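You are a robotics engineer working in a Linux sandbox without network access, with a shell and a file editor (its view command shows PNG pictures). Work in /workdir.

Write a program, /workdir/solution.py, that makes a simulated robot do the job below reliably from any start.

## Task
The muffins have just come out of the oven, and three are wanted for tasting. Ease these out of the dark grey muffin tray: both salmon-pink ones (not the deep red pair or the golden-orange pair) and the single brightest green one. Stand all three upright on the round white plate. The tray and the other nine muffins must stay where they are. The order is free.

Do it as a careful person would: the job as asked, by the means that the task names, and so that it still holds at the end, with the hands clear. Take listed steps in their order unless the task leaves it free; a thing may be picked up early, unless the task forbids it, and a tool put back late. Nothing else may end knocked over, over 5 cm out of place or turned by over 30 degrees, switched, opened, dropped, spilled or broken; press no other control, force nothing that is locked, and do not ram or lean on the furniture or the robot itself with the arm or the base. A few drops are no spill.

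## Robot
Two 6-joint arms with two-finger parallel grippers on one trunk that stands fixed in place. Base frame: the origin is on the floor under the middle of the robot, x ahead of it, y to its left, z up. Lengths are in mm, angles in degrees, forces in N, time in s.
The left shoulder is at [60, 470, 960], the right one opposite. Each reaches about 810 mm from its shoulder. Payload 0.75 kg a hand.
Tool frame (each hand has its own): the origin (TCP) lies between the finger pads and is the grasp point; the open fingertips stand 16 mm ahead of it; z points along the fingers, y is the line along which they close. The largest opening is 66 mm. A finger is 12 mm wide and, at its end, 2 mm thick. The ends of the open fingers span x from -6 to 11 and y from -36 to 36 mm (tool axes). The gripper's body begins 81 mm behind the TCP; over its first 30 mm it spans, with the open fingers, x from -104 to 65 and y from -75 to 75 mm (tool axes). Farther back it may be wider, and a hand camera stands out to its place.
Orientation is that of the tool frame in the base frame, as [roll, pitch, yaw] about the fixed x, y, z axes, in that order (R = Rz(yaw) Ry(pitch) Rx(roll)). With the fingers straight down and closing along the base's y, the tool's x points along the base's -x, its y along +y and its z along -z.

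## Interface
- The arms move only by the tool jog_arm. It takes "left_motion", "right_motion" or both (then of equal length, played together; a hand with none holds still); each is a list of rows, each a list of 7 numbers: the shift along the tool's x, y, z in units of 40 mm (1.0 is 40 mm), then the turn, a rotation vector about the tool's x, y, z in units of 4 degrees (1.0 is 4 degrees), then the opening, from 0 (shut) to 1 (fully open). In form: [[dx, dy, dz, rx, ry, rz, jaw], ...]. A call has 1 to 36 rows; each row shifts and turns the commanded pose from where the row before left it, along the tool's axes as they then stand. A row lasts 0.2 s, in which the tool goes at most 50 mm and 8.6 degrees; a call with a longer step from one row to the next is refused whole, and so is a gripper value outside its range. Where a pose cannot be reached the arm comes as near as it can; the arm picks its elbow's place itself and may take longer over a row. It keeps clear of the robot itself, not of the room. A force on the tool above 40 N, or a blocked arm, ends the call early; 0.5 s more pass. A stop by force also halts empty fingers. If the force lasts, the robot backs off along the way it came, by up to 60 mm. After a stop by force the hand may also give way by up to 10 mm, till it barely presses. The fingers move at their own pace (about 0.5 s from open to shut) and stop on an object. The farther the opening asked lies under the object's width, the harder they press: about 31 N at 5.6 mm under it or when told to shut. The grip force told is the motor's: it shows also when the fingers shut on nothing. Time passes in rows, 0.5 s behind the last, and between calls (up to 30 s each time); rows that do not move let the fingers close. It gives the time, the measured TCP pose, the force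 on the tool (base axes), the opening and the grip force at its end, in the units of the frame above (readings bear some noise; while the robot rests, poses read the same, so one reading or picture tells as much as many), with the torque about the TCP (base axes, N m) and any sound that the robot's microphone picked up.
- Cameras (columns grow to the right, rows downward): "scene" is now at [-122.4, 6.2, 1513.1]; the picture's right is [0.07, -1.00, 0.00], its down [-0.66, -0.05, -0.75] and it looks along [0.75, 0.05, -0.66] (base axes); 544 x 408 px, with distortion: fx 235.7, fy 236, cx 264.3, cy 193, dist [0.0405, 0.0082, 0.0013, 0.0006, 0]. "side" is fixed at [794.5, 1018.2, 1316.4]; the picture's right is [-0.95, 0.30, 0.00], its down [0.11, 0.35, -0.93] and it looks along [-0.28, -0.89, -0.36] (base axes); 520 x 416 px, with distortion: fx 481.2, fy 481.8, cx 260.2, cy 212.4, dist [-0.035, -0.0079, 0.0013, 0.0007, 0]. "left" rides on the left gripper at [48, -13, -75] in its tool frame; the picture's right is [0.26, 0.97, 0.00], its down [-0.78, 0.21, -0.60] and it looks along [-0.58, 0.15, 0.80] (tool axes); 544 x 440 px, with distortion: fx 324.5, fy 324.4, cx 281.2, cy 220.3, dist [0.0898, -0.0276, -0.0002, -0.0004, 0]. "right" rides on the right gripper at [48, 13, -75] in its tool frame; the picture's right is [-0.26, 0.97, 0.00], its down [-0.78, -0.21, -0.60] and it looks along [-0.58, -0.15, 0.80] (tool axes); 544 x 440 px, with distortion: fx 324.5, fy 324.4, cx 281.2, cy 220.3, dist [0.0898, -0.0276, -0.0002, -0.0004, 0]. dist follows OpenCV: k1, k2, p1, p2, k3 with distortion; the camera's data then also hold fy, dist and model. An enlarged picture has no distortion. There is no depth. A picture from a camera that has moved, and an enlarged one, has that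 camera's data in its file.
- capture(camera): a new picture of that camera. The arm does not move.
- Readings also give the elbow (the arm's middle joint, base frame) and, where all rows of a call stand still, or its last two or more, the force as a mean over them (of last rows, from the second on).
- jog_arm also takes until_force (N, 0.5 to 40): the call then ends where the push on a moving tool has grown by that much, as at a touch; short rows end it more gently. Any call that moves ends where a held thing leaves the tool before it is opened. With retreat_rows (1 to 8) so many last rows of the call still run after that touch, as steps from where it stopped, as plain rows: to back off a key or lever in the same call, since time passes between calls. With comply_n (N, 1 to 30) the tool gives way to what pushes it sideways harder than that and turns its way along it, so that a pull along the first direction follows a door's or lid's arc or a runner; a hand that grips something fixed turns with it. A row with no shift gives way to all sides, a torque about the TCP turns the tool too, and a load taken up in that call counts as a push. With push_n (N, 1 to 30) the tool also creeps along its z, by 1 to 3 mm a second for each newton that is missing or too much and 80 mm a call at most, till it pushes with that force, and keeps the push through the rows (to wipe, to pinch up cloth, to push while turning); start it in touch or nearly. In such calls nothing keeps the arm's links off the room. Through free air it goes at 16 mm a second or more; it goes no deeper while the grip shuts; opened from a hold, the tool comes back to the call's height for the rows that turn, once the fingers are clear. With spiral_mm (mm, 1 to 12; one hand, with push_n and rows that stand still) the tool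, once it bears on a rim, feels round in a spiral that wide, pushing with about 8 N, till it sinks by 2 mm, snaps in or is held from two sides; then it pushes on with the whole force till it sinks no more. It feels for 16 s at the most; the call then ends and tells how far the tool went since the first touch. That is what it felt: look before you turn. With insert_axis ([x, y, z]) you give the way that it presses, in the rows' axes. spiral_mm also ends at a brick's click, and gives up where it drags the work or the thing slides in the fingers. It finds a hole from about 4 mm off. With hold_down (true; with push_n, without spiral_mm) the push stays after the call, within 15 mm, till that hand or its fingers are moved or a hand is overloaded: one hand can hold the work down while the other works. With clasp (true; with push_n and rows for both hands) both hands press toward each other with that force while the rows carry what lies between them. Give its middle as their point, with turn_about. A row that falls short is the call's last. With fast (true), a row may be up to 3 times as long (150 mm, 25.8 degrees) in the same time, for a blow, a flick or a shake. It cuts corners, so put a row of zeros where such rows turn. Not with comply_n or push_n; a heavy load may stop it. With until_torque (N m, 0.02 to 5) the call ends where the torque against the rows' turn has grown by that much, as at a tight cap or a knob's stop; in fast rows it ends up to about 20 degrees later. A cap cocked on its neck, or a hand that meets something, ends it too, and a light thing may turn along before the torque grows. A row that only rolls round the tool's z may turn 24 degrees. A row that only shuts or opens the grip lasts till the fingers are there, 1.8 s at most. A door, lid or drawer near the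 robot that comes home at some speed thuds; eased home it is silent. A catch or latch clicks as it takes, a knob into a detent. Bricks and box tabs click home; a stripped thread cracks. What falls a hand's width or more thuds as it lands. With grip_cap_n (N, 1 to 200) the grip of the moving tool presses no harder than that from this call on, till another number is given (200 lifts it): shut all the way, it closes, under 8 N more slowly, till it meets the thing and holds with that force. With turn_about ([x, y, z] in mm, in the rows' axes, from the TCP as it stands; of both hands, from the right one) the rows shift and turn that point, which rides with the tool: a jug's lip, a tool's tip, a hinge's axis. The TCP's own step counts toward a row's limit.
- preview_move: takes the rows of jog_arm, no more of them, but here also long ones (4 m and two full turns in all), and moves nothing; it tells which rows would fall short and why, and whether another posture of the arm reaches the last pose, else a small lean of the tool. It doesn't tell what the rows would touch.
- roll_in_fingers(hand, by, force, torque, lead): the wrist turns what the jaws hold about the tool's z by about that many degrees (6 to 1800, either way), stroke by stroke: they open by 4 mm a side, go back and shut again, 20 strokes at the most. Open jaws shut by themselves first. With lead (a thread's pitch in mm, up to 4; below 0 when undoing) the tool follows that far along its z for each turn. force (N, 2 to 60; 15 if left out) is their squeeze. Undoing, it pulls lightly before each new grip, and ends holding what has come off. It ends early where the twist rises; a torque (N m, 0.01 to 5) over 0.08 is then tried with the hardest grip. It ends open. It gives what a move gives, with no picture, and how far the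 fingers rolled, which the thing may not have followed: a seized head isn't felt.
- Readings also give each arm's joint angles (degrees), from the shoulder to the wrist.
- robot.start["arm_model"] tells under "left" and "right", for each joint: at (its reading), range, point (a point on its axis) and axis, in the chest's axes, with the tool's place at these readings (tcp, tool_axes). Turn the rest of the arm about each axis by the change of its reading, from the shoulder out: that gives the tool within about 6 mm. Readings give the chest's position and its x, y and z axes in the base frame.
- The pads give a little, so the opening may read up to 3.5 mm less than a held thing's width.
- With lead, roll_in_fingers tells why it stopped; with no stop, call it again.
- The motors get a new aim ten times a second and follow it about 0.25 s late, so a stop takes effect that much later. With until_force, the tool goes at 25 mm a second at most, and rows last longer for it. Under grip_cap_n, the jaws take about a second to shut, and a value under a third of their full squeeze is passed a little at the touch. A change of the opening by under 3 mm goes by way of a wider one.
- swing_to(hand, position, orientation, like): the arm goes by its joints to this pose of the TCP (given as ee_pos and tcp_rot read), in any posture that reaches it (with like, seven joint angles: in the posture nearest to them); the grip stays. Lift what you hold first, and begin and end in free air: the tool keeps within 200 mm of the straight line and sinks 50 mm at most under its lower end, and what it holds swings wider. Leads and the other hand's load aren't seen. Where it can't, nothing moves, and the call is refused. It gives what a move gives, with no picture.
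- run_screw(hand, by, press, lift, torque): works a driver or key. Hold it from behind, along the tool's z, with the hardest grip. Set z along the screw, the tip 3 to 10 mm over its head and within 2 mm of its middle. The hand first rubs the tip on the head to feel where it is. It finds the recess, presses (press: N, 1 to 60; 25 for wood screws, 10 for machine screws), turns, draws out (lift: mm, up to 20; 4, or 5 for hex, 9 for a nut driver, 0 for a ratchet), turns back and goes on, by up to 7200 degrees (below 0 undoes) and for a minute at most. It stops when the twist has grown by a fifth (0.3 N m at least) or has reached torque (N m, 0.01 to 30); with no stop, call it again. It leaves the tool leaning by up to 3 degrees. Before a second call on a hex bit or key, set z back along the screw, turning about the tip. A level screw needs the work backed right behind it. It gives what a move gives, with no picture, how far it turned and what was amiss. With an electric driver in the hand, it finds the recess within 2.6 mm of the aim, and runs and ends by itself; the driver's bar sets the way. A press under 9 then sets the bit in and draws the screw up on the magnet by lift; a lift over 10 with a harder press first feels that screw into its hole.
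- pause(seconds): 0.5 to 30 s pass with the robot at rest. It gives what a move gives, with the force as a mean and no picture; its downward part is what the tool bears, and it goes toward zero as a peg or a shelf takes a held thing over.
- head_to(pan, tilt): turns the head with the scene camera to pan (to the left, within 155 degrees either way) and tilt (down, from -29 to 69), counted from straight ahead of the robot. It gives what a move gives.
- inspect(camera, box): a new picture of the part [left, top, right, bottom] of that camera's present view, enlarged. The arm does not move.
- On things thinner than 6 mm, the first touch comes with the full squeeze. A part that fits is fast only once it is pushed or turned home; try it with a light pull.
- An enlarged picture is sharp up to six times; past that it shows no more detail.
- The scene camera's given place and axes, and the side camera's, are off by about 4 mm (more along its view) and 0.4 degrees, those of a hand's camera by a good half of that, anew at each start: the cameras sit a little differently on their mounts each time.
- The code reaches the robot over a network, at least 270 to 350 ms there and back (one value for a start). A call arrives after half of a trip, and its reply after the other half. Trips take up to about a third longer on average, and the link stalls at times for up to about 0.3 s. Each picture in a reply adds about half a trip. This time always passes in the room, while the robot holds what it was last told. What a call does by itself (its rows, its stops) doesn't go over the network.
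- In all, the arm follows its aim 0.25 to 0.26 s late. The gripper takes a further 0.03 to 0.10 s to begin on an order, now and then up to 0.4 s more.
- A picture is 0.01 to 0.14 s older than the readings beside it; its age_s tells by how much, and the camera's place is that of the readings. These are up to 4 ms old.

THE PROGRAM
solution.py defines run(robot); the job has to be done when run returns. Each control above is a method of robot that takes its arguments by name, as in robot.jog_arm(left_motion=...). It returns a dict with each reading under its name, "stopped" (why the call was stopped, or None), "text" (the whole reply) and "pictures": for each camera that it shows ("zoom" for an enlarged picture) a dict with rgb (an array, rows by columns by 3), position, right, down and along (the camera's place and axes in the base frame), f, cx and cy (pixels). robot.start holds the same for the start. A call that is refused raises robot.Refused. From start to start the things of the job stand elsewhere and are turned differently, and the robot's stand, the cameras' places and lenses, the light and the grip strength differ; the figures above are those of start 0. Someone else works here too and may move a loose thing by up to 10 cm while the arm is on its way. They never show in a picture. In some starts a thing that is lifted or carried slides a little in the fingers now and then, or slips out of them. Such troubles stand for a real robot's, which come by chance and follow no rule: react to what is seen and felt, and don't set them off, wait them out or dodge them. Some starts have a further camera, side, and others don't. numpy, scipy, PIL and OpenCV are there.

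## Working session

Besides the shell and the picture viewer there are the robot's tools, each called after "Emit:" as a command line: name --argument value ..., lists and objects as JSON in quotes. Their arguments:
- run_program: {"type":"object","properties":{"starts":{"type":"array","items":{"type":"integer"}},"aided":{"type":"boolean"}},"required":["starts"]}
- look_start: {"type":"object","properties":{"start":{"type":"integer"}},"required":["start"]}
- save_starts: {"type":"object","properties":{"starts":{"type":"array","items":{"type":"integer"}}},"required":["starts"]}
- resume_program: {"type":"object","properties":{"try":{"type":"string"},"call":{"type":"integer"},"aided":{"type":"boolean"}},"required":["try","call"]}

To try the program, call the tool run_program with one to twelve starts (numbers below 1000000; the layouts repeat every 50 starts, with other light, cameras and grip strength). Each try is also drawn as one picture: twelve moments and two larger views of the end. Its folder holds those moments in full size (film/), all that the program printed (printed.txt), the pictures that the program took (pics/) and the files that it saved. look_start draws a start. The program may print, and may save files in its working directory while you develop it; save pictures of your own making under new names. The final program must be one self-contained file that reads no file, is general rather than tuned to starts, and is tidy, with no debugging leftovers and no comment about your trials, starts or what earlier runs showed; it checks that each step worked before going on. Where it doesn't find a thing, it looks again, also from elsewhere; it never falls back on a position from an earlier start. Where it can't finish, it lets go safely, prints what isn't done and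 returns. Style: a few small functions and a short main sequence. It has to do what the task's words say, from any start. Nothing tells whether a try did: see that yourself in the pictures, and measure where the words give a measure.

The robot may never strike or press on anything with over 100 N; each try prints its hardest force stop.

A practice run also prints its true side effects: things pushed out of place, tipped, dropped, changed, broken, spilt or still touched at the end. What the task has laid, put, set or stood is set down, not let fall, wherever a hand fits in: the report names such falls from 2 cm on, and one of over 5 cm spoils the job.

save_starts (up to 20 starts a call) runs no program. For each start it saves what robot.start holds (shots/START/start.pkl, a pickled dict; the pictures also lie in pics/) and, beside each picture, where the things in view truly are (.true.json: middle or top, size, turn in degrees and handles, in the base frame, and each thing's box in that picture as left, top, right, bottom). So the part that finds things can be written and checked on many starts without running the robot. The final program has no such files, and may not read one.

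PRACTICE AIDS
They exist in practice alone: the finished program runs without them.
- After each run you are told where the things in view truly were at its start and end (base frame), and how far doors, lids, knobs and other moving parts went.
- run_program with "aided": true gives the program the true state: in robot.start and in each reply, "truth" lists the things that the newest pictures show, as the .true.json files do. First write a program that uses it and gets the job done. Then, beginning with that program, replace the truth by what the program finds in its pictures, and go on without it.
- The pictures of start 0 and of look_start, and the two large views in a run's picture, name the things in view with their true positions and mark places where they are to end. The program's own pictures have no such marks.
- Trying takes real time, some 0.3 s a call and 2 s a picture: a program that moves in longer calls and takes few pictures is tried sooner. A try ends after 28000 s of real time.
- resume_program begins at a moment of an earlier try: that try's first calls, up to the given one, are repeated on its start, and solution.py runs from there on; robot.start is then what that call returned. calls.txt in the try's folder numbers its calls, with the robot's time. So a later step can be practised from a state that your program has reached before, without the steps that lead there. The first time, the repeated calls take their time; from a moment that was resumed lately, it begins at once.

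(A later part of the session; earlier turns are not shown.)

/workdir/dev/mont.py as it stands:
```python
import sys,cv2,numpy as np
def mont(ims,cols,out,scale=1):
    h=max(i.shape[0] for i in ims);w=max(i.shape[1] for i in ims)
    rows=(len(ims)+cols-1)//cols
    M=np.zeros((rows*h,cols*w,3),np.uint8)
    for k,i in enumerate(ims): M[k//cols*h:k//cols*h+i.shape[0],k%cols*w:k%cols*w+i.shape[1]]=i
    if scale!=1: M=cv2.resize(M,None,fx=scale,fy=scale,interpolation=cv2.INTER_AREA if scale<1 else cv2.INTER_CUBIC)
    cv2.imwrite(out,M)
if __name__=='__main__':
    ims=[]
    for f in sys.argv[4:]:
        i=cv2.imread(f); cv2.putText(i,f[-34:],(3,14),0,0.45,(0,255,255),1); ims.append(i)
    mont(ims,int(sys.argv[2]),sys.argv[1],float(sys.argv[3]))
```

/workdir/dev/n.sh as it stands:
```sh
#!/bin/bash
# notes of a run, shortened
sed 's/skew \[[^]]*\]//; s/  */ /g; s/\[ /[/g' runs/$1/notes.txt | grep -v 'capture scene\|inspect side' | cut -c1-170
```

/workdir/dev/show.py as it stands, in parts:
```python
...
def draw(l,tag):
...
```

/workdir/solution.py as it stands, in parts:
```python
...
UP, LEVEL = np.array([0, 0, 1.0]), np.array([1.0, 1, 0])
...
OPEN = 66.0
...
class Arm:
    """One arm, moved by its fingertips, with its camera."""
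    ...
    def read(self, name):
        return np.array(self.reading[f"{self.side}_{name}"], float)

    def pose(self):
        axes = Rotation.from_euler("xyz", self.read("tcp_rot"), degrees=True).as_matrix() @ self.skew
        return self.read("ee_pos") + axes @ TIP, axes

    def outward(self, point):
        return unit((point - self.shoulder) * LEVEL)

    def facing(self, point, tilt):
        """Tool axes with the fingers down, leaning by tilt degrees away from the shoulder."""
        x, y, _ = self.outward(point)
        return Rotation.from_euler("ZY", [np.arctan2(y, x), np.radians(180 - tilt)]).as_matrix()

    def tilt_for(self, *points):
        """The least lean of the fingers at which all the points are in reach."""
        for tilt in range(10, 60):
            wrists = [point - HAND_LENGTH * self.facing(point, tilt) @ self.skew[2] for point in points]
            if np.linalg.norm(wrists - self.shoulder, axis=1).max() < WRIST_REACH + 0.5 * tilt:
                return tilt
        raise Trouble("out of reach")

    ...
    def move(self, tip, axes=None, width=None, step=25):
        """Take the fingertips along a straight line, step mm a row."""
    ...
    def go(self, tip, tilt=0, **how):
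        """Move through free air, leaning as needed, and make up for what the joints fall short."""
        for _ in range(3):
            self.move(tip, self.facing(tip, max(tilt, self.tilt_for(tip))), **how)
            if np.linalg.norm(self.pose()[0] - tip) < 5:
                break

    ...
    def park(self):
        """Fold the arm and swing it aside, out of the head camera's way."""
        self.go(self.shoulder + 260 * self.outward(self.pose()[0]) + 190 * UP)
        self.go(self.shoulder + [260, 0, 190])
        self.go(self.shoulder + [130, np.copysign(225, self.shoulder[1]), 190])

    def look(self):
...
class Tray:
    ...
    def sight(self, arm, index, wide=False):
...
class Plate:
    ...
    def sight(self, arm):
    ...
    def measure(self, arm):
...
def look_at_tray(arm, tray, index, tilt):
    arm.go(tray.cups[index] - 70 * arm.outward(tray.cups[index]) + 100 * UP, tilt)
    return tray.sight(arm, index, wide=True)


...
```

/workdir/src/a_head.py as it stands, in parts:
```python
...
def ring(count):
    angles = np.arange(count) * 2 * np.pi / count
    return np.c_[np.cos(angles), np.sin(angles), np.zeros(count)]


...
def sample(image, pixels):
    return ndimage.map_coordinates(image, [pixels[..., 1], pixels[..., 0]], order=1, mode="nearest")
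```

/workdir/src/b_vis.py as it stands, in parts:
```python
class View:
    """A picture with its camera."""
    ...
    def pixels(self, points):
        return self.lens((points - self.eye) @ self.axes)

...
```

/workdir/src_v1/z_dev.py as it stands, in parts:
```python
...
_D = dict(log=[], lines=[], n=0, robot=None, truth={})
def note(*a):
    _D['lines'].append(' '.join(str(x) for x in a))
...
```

Emit:
run_program --starts '[0,1,2,4,5,8]' --aided true

```text
start 0: the program ran to its end; ended at 242 s after 135 calls; force stops 0; side effects: none; picture: runs/014_start0/film.png
truly, at the start (base frame, mm): pink muffin middle [680.0, 455.0, 930.0]; plate top [544.0, -57.0, 946.0], turned 167.0 degrees; pink muffin middle [678.0, 537.0, 932.0]; bright green muffin middle [761.0, 540.0, 932.0]; side plate middle [544.0, -57.0, 950.0], turned 167.0 degrees
truly, at the end (base frame, mm): pink muffin middle [529.0, -95.0, 963.0]; plate top [544.0, -57.0, 946.0], turned 167.0 degrees; pink muffin middle [584.0, -43.0, 964.0]; bright green muffin middle [513.0, -24.0, 964.0]
truly, parts that move: cooker back right knob turns from 0 (shut) to 160 (open) degrees: 0 at the start, 0 to 0 on the way, 0 at the end; cooker front right knob turns from 0 (shut) to 160 (open) degrees: 0 at the start, 0 to 0 on the way, 0 at the end; top drawer slides from 0 (shut) to 615 (open) mm: 0 at the start, 0 to 0 on the way, 0 at the end; second drawer slides from 0 (shut) to 615 (open) mm: 0 at the start, 0 to 0 on the way, 0 at the end; cooker oven dial turns from 0 (shut) to 260 (open) degrees: 0 at the start, 0 to 0 on the way, 0 at the end

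start 1: the program ran to its end; ended at 222 s after 122 calls; force stops 0; side effects: none; picture: runs/014_start1/film.png
truly, at the start (base frame, mm): pink muffin middle [580.0, 455.0, 930.0]; plate top [454.0, -5.0, 946.0], turned 77.0 degrees; pink muffin middle [578.0, 537.0, 932.0]; bright green muffin middle [661.0, 540.0, 932.0]; side plate middle [454.0, -5.0, 950.0], turned 77.0 degrees; wooden coaster middle [594.0, 266.0, 944.0], turned -94.0 degrees; cooling rack middle [720.0, -150.0, 949.0], turned -90.0 degrees; lid middle [698.0, 251.0, 1118.0], turned -70.0 degrees
truly, at the end (base frame, mm): pink muffin middle [431.0, -43.0, 963.0]; plate top [454.0, -5.0, 946.0], turned 77.0 degrees; pink muffin middle [490.0, 8.0, 964.0]; bright green muffin middle [428.0, 26.0, 965.0]; cooker oven dial middle [428.0, 650.0, 825.0], turned to 0.0 degrees (shut 0.0, open 260.0); cooker back left knob middle [428.0, 785.0, 825.0], turned to 0.0 degrees (shut 0.0, open 160.0)
truly, parts that move: cooker front right knob turns from 0 (shut) to 160 (open) degrees: 0 at the start, 0 to 0 on the way, 0 at the end; cooker back right knob turns from 0 (shut) to 160 (open) degrees: 0 at the start, 0 to 0 on the way, 0 at the end; cooker oven dial turns from 0 (shut) to 260 (open) degrees: 0 at the start, 0 to 0 on the way, 0 at the end; cooker back left knob turns from 0 (shut) to 160 (open) degrees: 0 at the start, 0 to 0 on the way, 0 at the end; top drawer slides from 0 (shut) to 615 (open) mm: 0 at the start, 0 to 0 on the way, 0 at the end; second drawer slides from 0 (shut) to 615 (open) mm: 0 at the start, 0 to 0 on the way, 0 at the end

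start 2: the program ran to its end; ended at 210 s after 118 calls; force stops 0; side effects: none; picture: runs/014_start2/film.png
truly, at the start (base frame, mm): pink muffin middle [580.0, 605.0, 930.0]; plate top [445.0, 204.0, 946.0], turned -1.0 degrees; pink muffin middle [578.0, 687.0, 932.0]; bright green muffin middle [661.0, 690.0, 932.0]; side plate middle [445.0, 204.0, 950.0], turned -1.0 degrees; wooden coaster middle [594.0, 416.0, 944.0], turned -94.0 degrees; lid middle [698.0, 401.0, 1118.0], turned -70.0 degrees
truly, at the end (base frame, mm): pink muffin middle [435.0, 164.0, 963.0]; plate top [445.0, 204.0, 946.0], turned -1.0 degrees; pink muffin middle [480.0, 227.0, 964.0]; bright green muffin middle [407.0, 229.0, 964.0]; cooker back right knob middle [427.0, 665.0, 825.0], turned to 0.0 degrees (shut 0.0, open 160.0); cooker oven dial middle [427.0, 800.0, 825.0], turned to 0.0 degrees (shut 0.0, open 260.0)
truly, parts that move: cooker front right knob turns from 0 (shut) to 160 (open) degrees: 0 at the start, 0 to 0 on the way, 0 at the end; cooker back right knob turns from 0 (shut) to 160 (open) degrees: 0 at the start, 0 to 0 on the way, 0 at the end; cooker oven dial turns from 0 (shut) to 260 (open) degrees: 0 at the start, 0 to 0 on the way, 0 at the end; top drawer slides from 0 (shut) to 615 (open) mm: 0 at the start, 0 to 0 on the way, 0 at the end; second drawer slides from 0 (shut) to 615 (open) mm: 0 at the start, 0 to 0 on the way, 0 at the end

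start 4: the program ran to its end; ended at 79 s after 43 calls; force stops 0; side effects: none; picture: runs/014_start4/film.png
truly, at the start (base frame, mm): pink muffin middle [580.0, 505.0, 930.0]; plate top [435.0, 21.0, 946.0], turned -102.0 degrees; pink muffin middle [578.0, 587.0, 932.0]; bright green muffin middle [661.0, 590.0, 932.0]; side plate middle [435.0, 21.0, 950.0], turned -102.0 degrees; wooden coaster middle [594.0, 316.0, 944.0], turned -94.0 degrees
truly, at the end (base frame, mm): pink muffin middle [432.0, 64.0, 963.0]; plate top [435.0, 21.0, 946.0], turned -102.0 degrees; pink muffin middle [578.0, 588.0, 932.0]; bright green muffin middle [661.0, 590.0, 932.0]; side plate middle [435.0, 21.0, 950.0], turned -102.0 degrees; top drawer middle [630.0, 98.0, 803.0], slid to 0.0 (shut 0.0, open 615.0); cooling rack middle [720.0, -100.0, 949.0], turned -90.0 degrees; wooden coaster middle [594.0, 316.0, 944.0], turned -94.0 degrees; soda bottle middle [698.0, 301.0, 1031.0], turned -70.0 degrees; lid middle [698.0, 301.0, 1118.0], turned -70.0 degrees; second drawer middle [630.0, 98.0, 653.0], slid to 0.0 (shut 0.0, open 615.0)
truly, parts that move: cooker front right knob turns from 0 (shut) to 160 (open) degrees: 0 at the start, 0 to 0 on the way, 0 at the end; cooker back right knob turns from 0 (shut) to 160 (open) degrees: 0 at the start, 0 to 0 on the way, 0 at the end; cooker oven dial turns from 0 (shut) to 260 (open) degrees: 0 at the start, 0 to 0 on the way, 0 at the end; cooker back left knob turns from 0 (shut) to 160 (open) degrees: 0 at the start, 0 to 0 on the way, 0 at the end; top drawer slides from 0 (shut) to 615 (open) mm: 0 at the start, 0 to 0 on the way, 0 at the end; second drawer slides from 0 (shut) to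 615 (open) mm: 0 at the start, 0 to 0 on the way, 0 at the end
Traceback (most recent call last):
  File "solution.py", line 543, in run
    try: _run(_D['robot'])
         ~~~~^^^^^^^^^^^^^
  File "solution.py", line 490, in main
    set_down(arm, plate, spot, colour, tilt)
    ~~~~~~~~^^^^^^^^^^^^^^^^^^^^^^^^^^^^^^^^
  File "solution.py", line 466, in set_down
    raise Trouble("the muffin slipped out")
<run_path>.Trouble: the muffin slipped out

start 5: the program ran to its end; ended at 217 s after 115 calls; force stops 0; side effects: none; picture: runs/014_start5/film.png
truly, at the start (base frame, mm): pink muffin middle [530.0, 505.0, 930.0]; plate top [376.0, 18.0, 946.0], turned -11.0 degrees; pink muffin middle [528.0, 587.0, 932.0]; bright green muffin middle [611.0, 590.0, 932.0]; side plate middle [376.0, 18.0, 950.0], turned -11.0 degrees; wooden coaster middle [544.0, 316.0, 944.0], turned -94.0 degrees; lid middle [648.0, 301.0, 1118.0], turned -70.0 degrees; soda bottle middle [648.0, 301.0, 1031.0], turned -70.0 degrees; top drawer middle [580.0, 98.0, 803.0], slid to 0.0 (shut 0.0, open 615.0); cooker front right knob middle [377.0, 475.0, 825.0], turned to 0.0 degrees (shut 0.0, open 160.0); cooling rack middle [670.0, -100.0, 949.0], turned -90.0 degrees
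truly, at the end (base frame, mm): pink muffin middle [356.0, -17.0, 963.0]; plate top [376.0, 18.0, 946.0], turned -11.0 degrees; pink muffin middle [417.0, 27.0, 964.0]; bright green muffin middle [353.0, 52.0, 964.0]; cooker oven dial middle [377.0, 700.0, 825.0], turned to 0.0 degrees (shut 0.0, open 260.0); red muffin middle [521.0, 756.0, 931.0]; cooker back left knob middle [377.0, 835.0, 825.0], turned to 0.0 degrees (shut 0.0, open 160.0); red muffin middle [525.0, 672.0, 932.0]; cooker back right knob middle [377.0, 565.0, 825.0], turned to 0.0 degrees (shut 0.0, open 160.0); cooker front left knob middle [377.0, 925.0, 825.0], turned to 0.0 degrees (shut 0.0, open 160.0)
truly, parts that move: top drawer slides from 0 (shut) to 615 (open) mm: 0 at the start, 0 to 0 on the way, 0 at the end; cooker front right knob turns from 0 (shut) to 160 (open) degrees: 0 at the start, 0 to 0 on the way, 0 at the end; cooker back right knob turns from 0 (shut) to 160 (open) degrees: 0 at the start, 0 to 0 on the way, 0 at the end; cooker oven dial turns from 0 (shut) to 260 (open) degrees: 0 at the start, 0 to 0 on the way, 0 at the end; cooker back left knob turns from 0 (shut) to 160 (open) degrees: 0 at the start, 0 to 0 on the way, 0 at the end; second drawer slides from 0 (shut) to 615 (open) mm: 0 at the start, 0 to 0 on the way, 0 at the end; cooker front left knob turns from 0 (shut) to 160 (open) degrees: 0 at the start, 0 to 0 on the way, 0 at the end

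start 8: the program ran to its end; ended at 210 s after 117 calls; force stops 0; side effects: none; picture: runs/014_start8/film.png
truly, at the start (base frame, mm): pink muffin middle [580.0, 555.0, 930.0]; plate top [440.0, 91.0, 946.0], turned -151.0 degrees; pink muffin middle [578.0, 637.0, 932.0]; bright green muffin middle [661.0, 640.0, 932.0]; side plate middle [440.0, 91.0, 950.0], turned -151.0 degrees; wooden coaster middle [594.0, 366.0, 944.0], turned -94.0 degrees; lid middle [698.0, 351.0, 1118.0], turned -70.0 degrees; soda bottle middle [698.0, 351.0, 1031.0], turned -70.0 degrees; top drawer middle [630.0, 148.0, 803.0], slid to 0.0 (shut 0.0, open 615.0)
truly, at the end (base frame, mm): pink muffin middle [421.0, 54.0, 963.0]; plate top [440.0, 91.0, 946.0], turned -151.0 degrees; pink muffin middle [475.0, 106.0, 964.0]; bright green muffin middle [408.0, 118.0, 965.0]; cooker oven dial middle [428.0, 750.0, 825.0], turned to 0.0 degrees (shut 0.0, open 260.0); cooker back right knob middle [427.0, 615.0, 825.0], turned to 0.0 degrees (shut 0.0, open 160.0); cooker front right knob middle [427.0, 525.0, 825.0], turned to 0.0 degrees (shut 0.0, open 160.0)
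truly, parts that move: top drawer slides from 0 (shut) to 615 (open) mm: 0 at the start, 0 to 0 on the way, 0 at the end; cooker front right knob turns from 0 (shut) to 160 (open) degrees: 0 at the start, 0 to 0 on the way, 0 at the end; cooker back right knob turns from 0 (shut) to 160 (open) degrees: 0 at the start, 0 to 0 on the way, 0 at the end; cooker oven dial turns from 0 (shut) to 260 (open) degrees: 0 at the start, 0 to 0 on the way, 0 at the end; second drawer slides from 0 (shut) to 615 (open) mm: 0 at the start, 0 to 0 on the way, 0 at the end
```

```bash
cd /workdir && dev/n.sh 014_start4 | sed -n '/PICK/,$p' | head -50; python3 dev/show.py 3 0.9 014_start4:-6..-1; for r in 0 1 2 5 8; do echo "== $r"; grep -E 'PICK|hold |PLACE|moved|holding' runs/014_start$r/notes.txt | sed 's/  */ /g' | tr '\n' ';' | sed 's/PICK/\nPICK/g'; echo; done
```

```text
PICK 0 tilt 10
 move l [550.4 502.2 994.5] err [1.7 -0.7 -0.1] F [-15.4 -1.3 -3.3] w 60.0 g 0.1 t 48.7 
 [10] capture left 
tray [580.1 504.1 939.6] [-0.1 0.1 -0.0] good 29 0.87 shift [0.6 0.1 0.0] off [-28.2 -0.8 54.8]
 move l [566.3 503.3 967.6] err [3.1 -0.9 2.5] F [-1.8 -1.0 4.1] w 60.0 g 0.0 t 51.2 
 [11] capture left 
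tray [580.0 504.5 939.0] [-0.2 0.1 -0.1] good 35 0.88 shift [0.6 -0.6 0.9] off [-10.9 -1.3 31.1]
 move l [573.2 504.2 955.0] err [-0.5 0.0 -4.5] F [-1.2 0.1 3.9] w 60.0 g 0.1 t 53.3 
 [12] capture left 
tray [580.0 504.7 939.0] [-0.1 0.0 -0.2] good 32 0.84 shift [0.3 -0.3 0.2] off [-7.3 -0.1 11.5]
 move l [576.9 504.5 949.0] err [1.2 -0.3 -1.7] F [-15.2 -0.8 -1.1] w 60.0 g 0.0 t 55.1 
 [13] capture left 
tray [580.4 504.4 938.1] [0.0 0.4 0.1] good 27 0.78 shift [-0.2 0.6 1.2] off [-2.4 0.1 9.2]
 move l [579.4 504.7 935.1] err [0.8 -0.0 1.4] F [2.2 -0.5 10.0] w 59.9 g 0.0 t 57.9 
 depth [-0.2 -0.1 -1.6]
 move l [580.4 504.8 927.1] err [2.3 -0.1 3.5] F [8.5 -0.3 18.7] w 53.8 g 0.0 t 59.8 
 depth [2.3 -0.2 -7.5]
 grip [581.9 505.2 924.9] F [-12.4 -1.1 5.0] w 45.7 g 0.1 t 61.9 
 hold [1.5 0.4 -13.2]
 move l [580.4 504.8 968.1] err [-0.0 1.1 -2.1] F [13.6 0.4 -0.4] w 48.7 g 1.1 t 65.2 
 move l [570.4 504.1 993.1] err [0.2 -0.1 -0.2] F [10.1 1.1 -0.4] w 45.8 g 1.3 t 67.5 
 [14] capture left 
holding [-1.8 -1.4 -0.8] 1.0
 move l [570.4 503.7 998.1] err [0.2 -0.4 3.5] F [9.5 0.8 -2.6] w 42.8 g 3.6 t 70.3 
 move l [401.8 -6.4 1005.5] err [-2.5 1.0 1.3] F [-12.0 17.2 -5.6] w 44.4 g 0.1 t 76.0 
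head score 0.35
 [16] inspect scene 
head good 0.82
plate moved [-0.1 -0.0 -0.0]
 [17] capture left 
holding [99.8 115.8 127.0] 0.0
Traceback (most recent call last):
 File "solution.py", line 543, in run
 try: _run(_D['robot'])
 ~~~~^^^^^^^^^^^^^
 File "solution.py", line 490, in main
 set_down(arm, plate, spot, colour, tilt)
 ~~~~~~~~^^^^^^^^^^^^^^^^^^^^^^^^^^^^^^^^
 File "solution.py", line 466, in set_down
 raise Trouble("the muffin slipped out")
<run_path>.Trouble: the muffin slipped out

== 0
plate moved [ 0.1 0.1 0.0];
PICK 0 tilt 22; hold [ 3.5 0.2 -8.5];holding [-2.0 -1.2 -0.8] 1.0;plate moved [-0.2 -0.0 0.0];holding [-1.8 -1.3 -0.7] 1.0;PLACE tilt 46;
PICK 1 tilt 22; hold [ 3.5 0.3 -10.1];holding [-1.6 -0.6 0.4] 1.0;plate moved [ 0.2 0.0 0.0];holding [-1.4 -1.0 -0.0] 1.0;PLACE tilt 47;
PICK 5 tilt 42; hold [10.1 0.0 -5.7];holding [-18.4 -5.7 2.7] 0.6111111111111112;plate moved [-0.2 0.0 0.0];holding [-20.2 -9.8 -2.5] 0.5;PLACE tilt 42;plate moved [ 0.0 -0.2 0.0];
== 1
plate moved [-0.0 -0.0 0.0];
PICK 0 tilt 10; hold [ -0.0 -0.2 -12.2];holding [-1.4 -0.2 1.1] 1.0;plate moved [-0.1 0.0 0.0];holding [-0.5 0.4 1.9] 1.0;PLACE tilt 20;
PICK 1 tilt 10; hold [ 2.8 1.0 -9.7];holding [-0.8 -0.1 1.0] 1.0;plate moved [ 0.0 -0.0 0.0];holding [-0.0 1.1 1.7] 1.0;PLACE tilt 22;
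PICK 5 tilt 16; hold [ 0.9 0.8 -11.0];holding [-13.3 -1.9 2.4] 0.75;plate moved [-0.1 0.0 0.0];holding [-15.9 -6.3 -3.1] 0.6944444444444444;PLACE tilt 16;plate moved [ 0.2 -0.1 0.0];
== 2
plate moved [ 0.1 0.1 0.0];
PICK 0 tilt 10; hold [ 0.9 -0.3 -9.4];holding [-1.9 -1.3 -0.7] 1.0;plate moved [-0.2 0.0 -0.0];holding [-1.4 -0.5 0.4] 1.0;PLACE tilt 10;
PICK 1 tilt 10; hold [ 1.8 0.0 -12.1];holding [-0.7 0.4 1.2] 1.0;plate moved [ 0.2 -0.2 0.0];holding [-0.2 1.4 2.2] 1.0;PLACE tilt 10;
PICK 5 tilt 25; hold [ 5.5 -0.7 -10.5];holding [-18.6 -4.8 1.9] 0.7222222222222222;plate moved [-0.2 0.2 0.0];holding [-18.9 -7.2 -3.5] 0.6111111111111112;PLACE tilt 25;plate moved [-0.1 -0.3 -0.0];
== 5
plate moved [ 0.1 0.1 0.0];
PICK 0 tilt 10; hold [ 0.9 -0.8 -13.6];holding [-2.1 -1.3 -0.2] 1.0;plate moved [-0.2 -0.1 -0.0];holding [-1.4 -0.7 -0.1] 1.0;PLACE tilt 10;
PICK 1 tilt 10; hold [ 1.0 -0.4 -9.8];holding [-0.9 0.3 1.2] 1.0;plate moved [ 0.1 0.0 0.0];holding [ 0.3 1.1 1.7] 1.0;PLACE tilt 10;
PICK 5 tilt 10; hold [ 0.0 -0.5 -13.7];holding [-10.5 -2.1 2.1] 0.8611111111111112;plate moved [-0.0 0.1 0.0];holding [-11.0 -6.2 -3.1] 0.8055555555555556;PLACE tilt 10;plate moved [ 0.1 -0.2 0.0];
== 8
plate moved [-0.0 0.1 0.0];
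PICK 0 tilt 10; hold [ 0.9 0.8 -10.4];holding [-1.1 -0.4 0.4] 1.0;plate moved [-0.2 -0.0 -0.0];holding [-0.3 0.3 1.2] 1.0;PLACE tilt 10;
PICK 1 tilt 10; hold [ 0.9 0.0 -10.7];holding [-0.5 0.4 1.1] 1.0;plate moved [ 0.1 -0.0 0.0];holding [ 0.5 1.1 1.8] 1.0;PLACE tilt 10;
PICK 5 tilt 20; hold [ 3.5 -0.3 -8.9];holding [-14.1 -3.5 2.9] 0.8333333333333334;plate moved [ 0.0 0.0 0.0];holding [-11.2 -6.8 -2.7] 0.7777777777777778;PLACE tilt 20;plate moved [ 0.1 -0.1 0.0];
```

View /workdir/dev/m1.png

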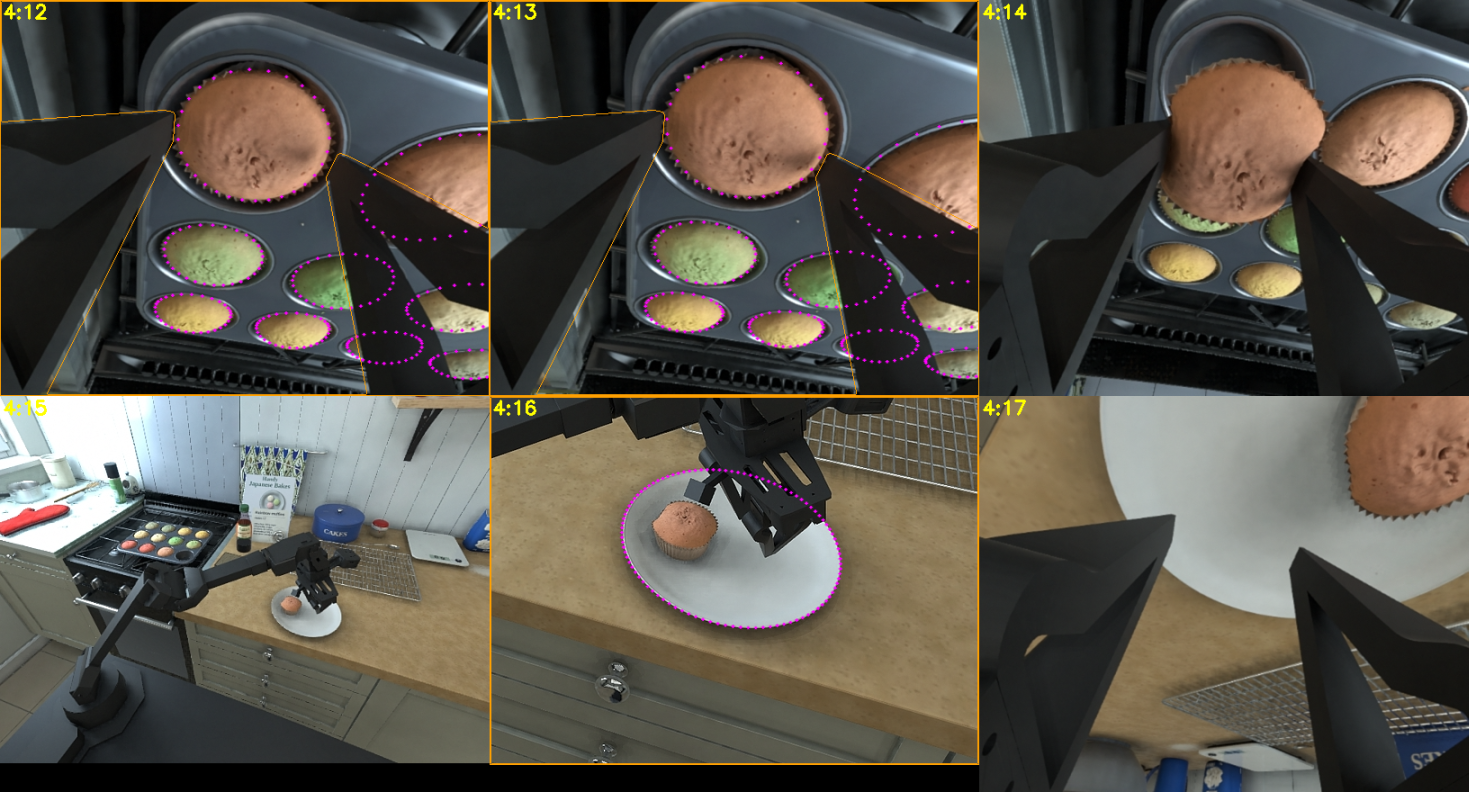

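```bash
cd /workdir && grep -l grip_cap runs/*/solution.py; grep -h grip_cap runs/*/solution.py | sort | uniq -c; python3 - <<'E'
import pickle,glob
for d in sorted(glob.glob('runs/014_*')+['runs/013_start9','runs/013_start32']):
    J=pickle.load(open(d+'/jogs.pkl','rb')); s=''; last=None
    for k,a,b in J:
        if 'left_motion' in k:
            w=k['left_motion'][-1][6]*66
            if w<47:
                if last!=w: s+=f'\n {w:.0f}:'
                s+=f" {b['left_width']}/{b['left_grip_force']}"+('*' if b['stopped'] else '')
            last=w
    print(d,s)
E
```

```text
runs/006_start7/solution.py
      1     shift([0,0,0],jaw=0,hold=6,grip_cap_n=6); look(); side()
runs/013_start32 
 39: 38.6/0.0 39.4/2.3 39.4/2.9 39.4/2.4
 39: 38.5/5.1* 39.7/2.7 39.7/2.5 39.7/3.1 39.7/2.6
 39: 38.7/3.3 39.3/2.6 39.3/2.3 39.3/2.5
 45: 45.7/0.1* 44.5/1.2 44.5/1.6 44.5/1.4
 45: 45.2/0.0 44.7/1.9 44.7/2.0 44.7/2.1
 39: 42.7/2.2* 39.4/2.6 39.4/3.0 39.4/3.0 39.4/2.9
runs/013_start9 
 39: 39.3/3.9* 39.3/2.0 39.3/3.2 39.3/2.6
 39: 36.8/5.5* 39.1/2.8 39.3/3.1 39.3/2.5 39.0/2.5
 45: 45.3/2.8 44.9/1.7* 44.8/1.5 44.8/1.4
 39: 39.2/1.1 40.0/2.1 39.9/2.7 39.9/2.7
 45: 45.1/0.1 44.5/2.3 44.4/1.4 44.4/2.5
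 45: 47.9/1.4* 45.3/1.5 45.3/1.9 45.3/1.6 45.3/2.4
 45: 45.7/2.9 45.4/2.3 45.4/2.4 45.4/1.8
 39: 38.6/0.0 39.7/2.3 39.7/2.5 39.7/2.6
runs/014_start0 
 43: 44.0/2.5 43.7/2.6 43.7/2.3 43.7/2.5 43.7/1.6 43.7/1.6 43.7/1.9 43.7/2.4 43.7/2.2 43.7/1.4 43.8/2.5 43.8/2.7 43.8/2.2
 43: 46.3/1.0* 46.4/3.0 46.5/1.6 41.4/2.8 47.0/0.8 43.8/2.6 43.8/2.8 44.0/2.6 43.7/2.8 43.7/2.5 43.7/2.3
 39: 39.7/4.1 39.6/3.3 39.6/2.9 39.6/3.1 39.6/2.9 39.6/2.9 39.7/2.9 39.7/3.6
runs/014_start1 
 45: 43.2/0.0 45.3/2.2 45.3/2.3 45.3/2.5 45.3/1.6 45.3/2.2 45.3/1.9 45.3/2.0 45.3/2.1
 45: 45.5/2.9 45.4/2.6 45.4/2.7 45.4/2.3 45.4/2.5 45.4/2.5 45.4/3.1 45.4/2.2 45.4/2.6
 45: 45.5/2.3 45.4/2.8 45.4/1.7 45.4/1.8 45.4/2.3 45.4/2.1 45.4/2.4 45.4/2.2 45.4/2.6
runs/014_start2 
 45: 45.6/2.4 45.3/2.4 45.4/2.3 45.4/2.3 45.4/2.7 45.4/2.3 45.4/2.4
 45: 47.9/0.9* 44.6/2.9 45.6/2.4 45.4/2.2 45.4/2.2 45.4/2.5 45.4/2.5 45.4/2.3 45.6/2.2
 43: 44.0/4.7 44.3/4.7 46.3/0.9 41.0/3.2 46.3/0.1* 45.7/1.0 43.2/2.5 43.2/2.7 43.3/2.0
runs/014_start4 
 45: 45.7/0.1 48.7/1.1 45.8/1.3 42.8/3.6 44.4/0.1
runs/014_start5 
 45: 44.0/0.1 45.3/2.6 45.3/2.4 45.3/1.8 45.0/1.6 45.0/2.2 45.0/2.2 45.0/2.1
 45: 45.5/3.2 45.4/2.6 45.4/2.3 45.4/2.7 45.4/2.4 45.4/2.0 45.7/2.1
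 45: 44.0/3.1 43.1/2.6 48.3/0.2 48.8/0.8 43.4/2.6 43.1/2.7 43.6/3.2
runs/014_start8 
 45: 45.3/3.1 45.3/2.6* 45.0/1.9 45.0/1.8 45.0/1.8 45.0/2.2 45.0/1.2 44.6/2.5
 45: 45.3/3.4 45.2/3.0 45.2/1.9* 45.2/2.1 45.2/2.2 45.2/2.6 45.2/2.2 45.3/2.9
 44: 47.6/2.0* 41.5/3.2 42.5/2.6 42.6/3.2 44.1/1.5 44.1/2.2 44.2/2.4
```

```bash
cd /workdir && cat > dev/x3.py <<'E'
def main(robot):
    rng=np.random.default_rng(int(abs(sum(robot.start['left_ee_pos']))*10))
    arm, other = Arm(robot, "left"), Arm(robot, "right")
    other.park()
    arm.park()
    tray, plate = Tray(robot), Plate(robot)
    look_at_tray(arm, tray, 0, 0)
    plate.measure(arm)
    arm.go(tray.cups[0] - 70 * arm.outward(tray.cups[0]) + 110 * UP)
    def tr(m):
        T=[t for t in _D['log'][-1]['truth'] if 'corners' in t and 'muffin' in t['name']]
        return min(T,key=lambda t:np.linalg.norm((t['centre']-m)[:2]))
    order=rng.permutation(len(SETS))
    for n,index in enumerate((3,2,1,0,4,5)):
        cap,final=SETS[order[n%len(SETS)]]
        muffin, colour = look_at_tray(arm, tray, index, 10)
        tilt=arm.tilt_for(muffin+10*UP)
        out = arm.outward(muffin); F=arm.facing(muffin, 0) * [-1, 1, -1]
        axes = arm.facing(muffin, tilt)
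        for height in (50, 20, 11):
            arm.move(muffin + height * UP - 0.6 * (height - 5) * out, axes, 60, step=10)
            muffin = tray.sight(arm, index)[0]
        t0=tr(muffin); ds=[]; ws=[]
        def w(): ws.append(f"{arm.read('width')}/{arm.read('grip_force')}"+('*' if arm.reading['stopped'] else ''))
        try:
            for z,wd in ((-3,60),(-11,55)):
                arm.move(muffin + z * UP, axes, wd, step=3)
            arm.width=final
            arm.reading=robot.jog_arm(left_motion=[[0,0,0,0,0,0,final/OPEN]]*3,grip_cap_n=cap); w()
            for _ in range(4): arm.reading=robot.pause(seconds=0.5); w()
            p=arm.pose()[0]; ws.append('|')
            arm.go(muffin + 45 * UP, tilt, step=6); w()
            arm.look(); t=tr(muffin); d0=(arm.pose()[0]-muffin-(np.array(t['centre'])-t0['centre']))[2]
            for k in range(6):
                arm.move(muffin + 45 * UP+[0,(1-k%2)*30,0]); w()
            arm.look(); t=tr(muffin); d1=(arm.pose()[0]-muffin-(np.array(t['centre'])-t0['centre']))[2]
            note('RES',len(_D['log'])-1,'cap',cap,final,'hold',(p-muffin)[2].round(1),round(d0,1),round(d1,1),'top',t['top_z']-t['centre'][2],*ws)
            arm.go(p + 8*UP, tilt, step=6)
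        except Trouble as e: note('RES trouble',e)
        arm.width=57
        arm.reading=robot.jog_arm(left_motion=[[0,0,0,0,0,0,57/OPEN]]*3,grip_cap_n=200)
        arm.go(muffin + 40 * UP - 15*out, tilt, step=8)
SETS=[(2,38),(3,42),(5,42),(2,42),(1.3,38),(3,38)]
E
cat src/[a-d]_*.py dev/x3.py src/z_dev.py > solution.py
```

```text
(no output)
```

Emit:
run_program --starts '[5,9]' --aided true

```text
start 5: the program ran to its end; ended at 327 s after 187 calls; force stops 0; side effects: none; picture: runs/015_start5/film.png
truly, at the start (base frame, mm): pink muffin middle [530.0, 505.0, 930.0]; plate top [376.0, 18.0, 946.0], turned -11.0 degrees; pink muffin middle [528.0, 587.0, 932.0]; bright green muffin middle [611.0, 590.0, 932.0]; side plate middle [376.0, 18.0, 950.0], turned -11.0 degrees; wooden coaster middle [544.0, 316.0, 944.0], turned -94.0 degrees; lid middle [648.0, 301.0, 1118.0], turned -70.0 degrees; soda bottle middle [648.0, 301.0, 1031.0], turned -70.0 degrees; top drawer middle [580.0, 98.0, 803.0], slid to 0.0 (shut 0.0, open 615.0); cooker front right knob middle [377.0, 475.0, 825.0], turned to 0.0 degrees (shut 0.0, open 160.0); cooling rack middle [670.0, -100.0, 949.0], turned -90.0 degrees
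truly, at the end (base frame, mm): pink muffin middle [529.0, 501.0, 930.0]; plate top [376.0, 18.0, 946.0], turned -11.0 degrees; pink muffin middle [524.0, 585.0, 932.0]; bright green muffin middle [610.0, 587.0, 932.0]; muffin tin middle [607.0, 630.0, 925.0], turned -88.0 degrees; pale green muffin middle [612.0, 508.0, 931.0]; yellow muffin middle [606.0, 672.0, 932.0]; pan support middle [655.0, 564.0, 895.0], turned -90.0 degrees; large burner cap middle [540.0, 557.0, 901.0], turned -90.0 degrees; orange muffin middle [693.0, 592.0, 932.0]; large burner crown middle [540.0, 557.0, 892.0], turned -90.0 degrees; red muffin middle [523.0, 668.0, 932.0]; orange muffin middle [696.0, 509.0, 932.0]; olive green muffin middle [690.0, 676.0, 932.0]; yellow muffin middle [602.0, 756.0, 932.0]; red muffin middle [517.0, 752.0, 931.0]
truly, parts that move: top drawer slides from 0 (shut) to 615 (open) mm: 0 at the start, 0 to 0 on the way, 0 at the end; cooker front right knob turns from 0 (shut) to 160 (open) degrees: 0 at the start, 0 to 0 on the way, 0 at the end; cooker back right knob turns from 0 (shut) to 160 (open) degrees: 0 at the start, 0 to 0 on the way, 0 at the end; cooker oven dial turns from 0 (shut) to 260 (open) degrees: 0 at the start, 0 to 0 on the way, 0 at the end; cooker back left knob turns from 0 (shut) to 160 (open) degrees: 0 at the start, 0 to 0 on the way, 0 at the end

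start 9: the program ran to its end; ended at 322 s after 189 calls; force stops 0; side effects: none; picture: runs/015_start9/film.png
truly, at the start (base frame, mm): pink muffin middle [480.0, 355.0, 930.0]; plate top [332.0, -118.0, 946.0], turned 31.0 degrees; pink muffin middle [478.0, 437.0, 932.0]; bright green muffin middle [561.0, 440.0, 932.0]; side plate middle [332.0, -118.0, 950.0], turned 31.0 degrees; wooden coaster middle [494.0, 166.0, 944.0], turned -94.0 degrees; cooling rack middle [620.0, -250.0, 949.0], turned -90.0 degrees; lid middle [598.0, 151.0, 1118.0], turned -70.0 degrees; soda bottle middle [598.0, 151.0, 1031.0], turned -70.0 degrees; top drawer middle [530.0, -52.0, 803.0], slid to 0.0 (shut 0.0, open 615.0); cooker front right knob middle [327.0, 325.0, 825.0], turned to 0.0 degrees (shut 0.0, open 160.0); recipe sheet middle [715.0, 82.0, 998.0], its own corners [[666.0, 149.0, 940.0], [690.0, 3.0, 941.0], [765.0, 15.0, 1055.0], [745.0, 162.0, 1053.0]], 60% lying open
truly, at the end (base frame, mm): pink muffin middle [475.0, 355.0, 930.0]; plate top [332.0, -118.0, 946.0], turned 31.0 degrees; pink muffin middle [475.0, 438.0, 931.0]; bright green muffin middle [556.0, 439.0, 932.0]; muffin tin middle [555.0, 482.0, 925.0], turned -89.0 degrees; yellow muffin middle [555.0, 524.0, 932.0]; pale green muffin middle [557.0, 357.0, 931.0]; pan support middle [605.0, 414.0, 895.0], turned -90.0 degrees; large burner cap middle [490.0, 407.0, 901.0], turned -90.0 degrees; orange muffin middle [641.0, 442.0, 932.0]; large burner crown middle [490.0, 407.0, 892.0], turned -90.0 degrees; red muffin middle [473.0, 520.0, 931.0]; olive green muffin middle [639.0, 526.0, 932.0]; orange muffin middle [642.0, 358.0, 932.0]; yellow muffin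 middle [553.0, 607.0, 932.0]; red muffin middle [469.0, 609.0, 931.0]
truly, parts that move: top drawer slides from 0 (shut) to 615 (open) mm: 0 at the start, 0 to 0 on the way, 0 at the end; cooker front right knob turns from 0 (shut) to 160 (open) degrees: 0 at the start, 0 to 0 on the way, 0 at the end; cooker back right knob turns from 0 (shut) to 160 (open) degrees: 0 at the start, 0 to 0 on the way, 0 at the end; cooker oven dial turns from 0 (shut) to 260 (open) degrees: 0 at the start, 0 to 0 on the way, 0 at the end; cooker back left knob turns from 0 (shut) to 160 (open) degrees: 0 at the start, 0 to 0 on the way, 0 at the end; cooker front left knob turns from 0 (shut) to 160 (open) degrees: 0 at the start, 0 to 0 on the way, 0 at the end
```

```bash
cd /workdir && grep -h RES runs/015_*/notes.txt | sort -k4,5
```

```text
RES 14 cap 1.3 38 hold -8.4 -7.7 -7.4 top 17.0 48.6/2.7 48.6/1.6 48.6/1.8 48.6/2.0 48.6/1.9 | 48.6/1.6 48.6/1.4 48.6/1.6 48.6/1.3 48.6/1.9 48.6/1.8 48.6/1.6
RES 38 cap 1.3 38 hold -11.5 -5.3 -5.0 top 19.0 48.8/1.3 48.4/0.9 45.0/2.0 44.9/1.8 44.9/1.6 | 45.2/2.0 45.2/1.5 45.2/2.2 45.2/2.5 45.2/2.1 45.2/2.3 45.2/2.7
RES 26 cap 2 38 hold -11.7 -5.8 -5.5 top 19.0 48.3/1.3 48.2/1.1 48.2/1.1 45.0/2.7 45.0/2.9 | 45.1/2.3 45.1/2.4 45.1/2.6 45.1/2.1 45.1/2.3 45.1/2.9 45.1/1.7
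RES 38 cap 2 38 hold -11.0 -4.9 -5.5 top 18.0 47.5/2.1 47.2/1.3 47.1/1.4 47.1/0.7 47.1/1.3 | 47.2/1.3 47.2/2.1 47.2/1.2 47.2/1.4 47.2/2.3 47.2/1.5 47.2/1.8
RES 26 cap 2 42 hold -12.0 -6.2 -6.2 top 19.0 47.0/3.2 46.8/2.4 46.8/2.7 46.8/2.5 46.8/2.5 | 46.7/1.9 46.7/2.1 46.7/1.9 46.7/1.9 46.7/1.4 46.7/2.1 46.7/1.8
RES 32 cap 2 42 hold -11.7 -6.9 -6.6 top 18.0 44.7/2.4 44.6/2.6 44.6/1.8 44.3/1.7 44.3/1.5 | 44.8/2.0 44.8/2.3 44.8/1.5 44.8/1.9 44.8/1.7 44.8/1.2 44.8/1.4
RES 14 cap 3 38 hold -15.3 -12.3 -12.1 top 22.0 42.7/2.5 42.1/2.1 41.9/2.2 41.6/2.0 41.6/1.6 | 42.1/2.3 42.1/1.7 42.1/2.4 42.1/2.6 42.1/2.2 42.1/2.1 42.1/3.0
RES 20 cap 3 38 hold -10.9 -7.4 -7.0 top 18.0 47.6/2.3 47.6/1.7 47.6/2.6 47.5/1.6 47.5/2.4 | 44.2/2.4 44.2/2.6 44.2/3.3 44.2/2.9 44.2/2.8 44.2/2.5 44.2/2.8
RES 32 cap 3 42 hold -11.7 -6.5 -5.6 top 18.0 45.7/2.3 45.9/1.8 45.5/1.5 45.5/1.7 45.5/1.6 | 45.5/1.8 45.5/1.7 45.5/2.0 45.5/1.4 45.5/2.2 45.5/1.7 45.5/1.5
RES 44 cap 3 42 hold -10.6 -5.8 -5.8 top 19.0 45.7/3.1 45.3/2.5 45.5/2.0 45.5/2.0 45.5/2.2 | 45.3/2.5 45.3/2.2 45.3/1.9 45.3/2.5 45.3/2.5 45.3/2.1 45.3/2.4
RES 20 cap 5 42 hold -13.3 -8.6 -8.6 top 19.0 45.2/2.9 45.6/1.9 41.7/4.3 41.5/3.5 43.1/2.9 | 42.8/2.4 42.8/2.6 42.8/2.8 42.8/2.9 42.8/2.7 42.8/3.3 42.8/2.4
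RES 44 cap 5 42 hold -12.0 -6.8 -6.7 top 19.0 44.8/3.1 43.0/3.2 42.9/3.5 42.9/3.5 42.9/3.1 | 41.8/2.9 41.8/2.8 41.8/3.0 41.8/2.3 41.8/3.0 41.8/3.1 41.8/3.0
```

```bash
cd /workdir && cat > dev/t10.py <<'E'
import pickle,sys,glob
sys.path.insert(0,'dev')
from show import *
from scipy.spatial import KDTree
def tint(rgb): return (rgb+1)/(rgb+1).sum(-1,keepdims=True)
def vw(l):
    f=l['fit']; v=View(l['pic']); v.hidden=f['hidden'].astype(np.float32); v.eye,v.axes=f['eye'],f['axes']; return v
def samples(v,c):
    px=v.pixels(c+np.vstack([8*ring(8)+10*UP,16*ring(12)+9*UP,23*ring(16)+6*UP])); rgb=np.stack([sample(v.rgb[...,k],px) for k in range(3)],-1)
    return rgb[sample(v.hidden,px)==0]
def like(v,s):
    return 255/(1+(KDTree(tint(s)).query(tint(v.rgb),k=[3])[0][...,0]/0.02)**2)
ims=[]
for d in ('014_start0','014_start1','014_start5'):
    log=pickle.load(open(f'runs/{d}/log.pkl','rb')); S={}
    for l in log:
        if l.get('wide'): S[l['index']]=samples(vw(l),l['fit']['centres'][l['full'][:l['index']].sum()])
        if 'placed' in l: last=l
    ims.append(draw(last,d))
    for k in (0,5): ims.append(cv2.cvtColor(like(vw(last),S[k]).astype(np.uint8),cv2.COLOR_GRAY2BGR))
    v=View(log[-2]['pic']); a,b=[like(v,samples(vw(log[1]),log[1]['fit']['centres'][k])) for k in (0,5)]
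    ims.append(np.dstack([v.white*.3,b,a]).astype(np.uint8))
mont(ims,4,'dev/m1.png',0.72)
E
python3 dev/t10.py
```

```text
(no output)
```

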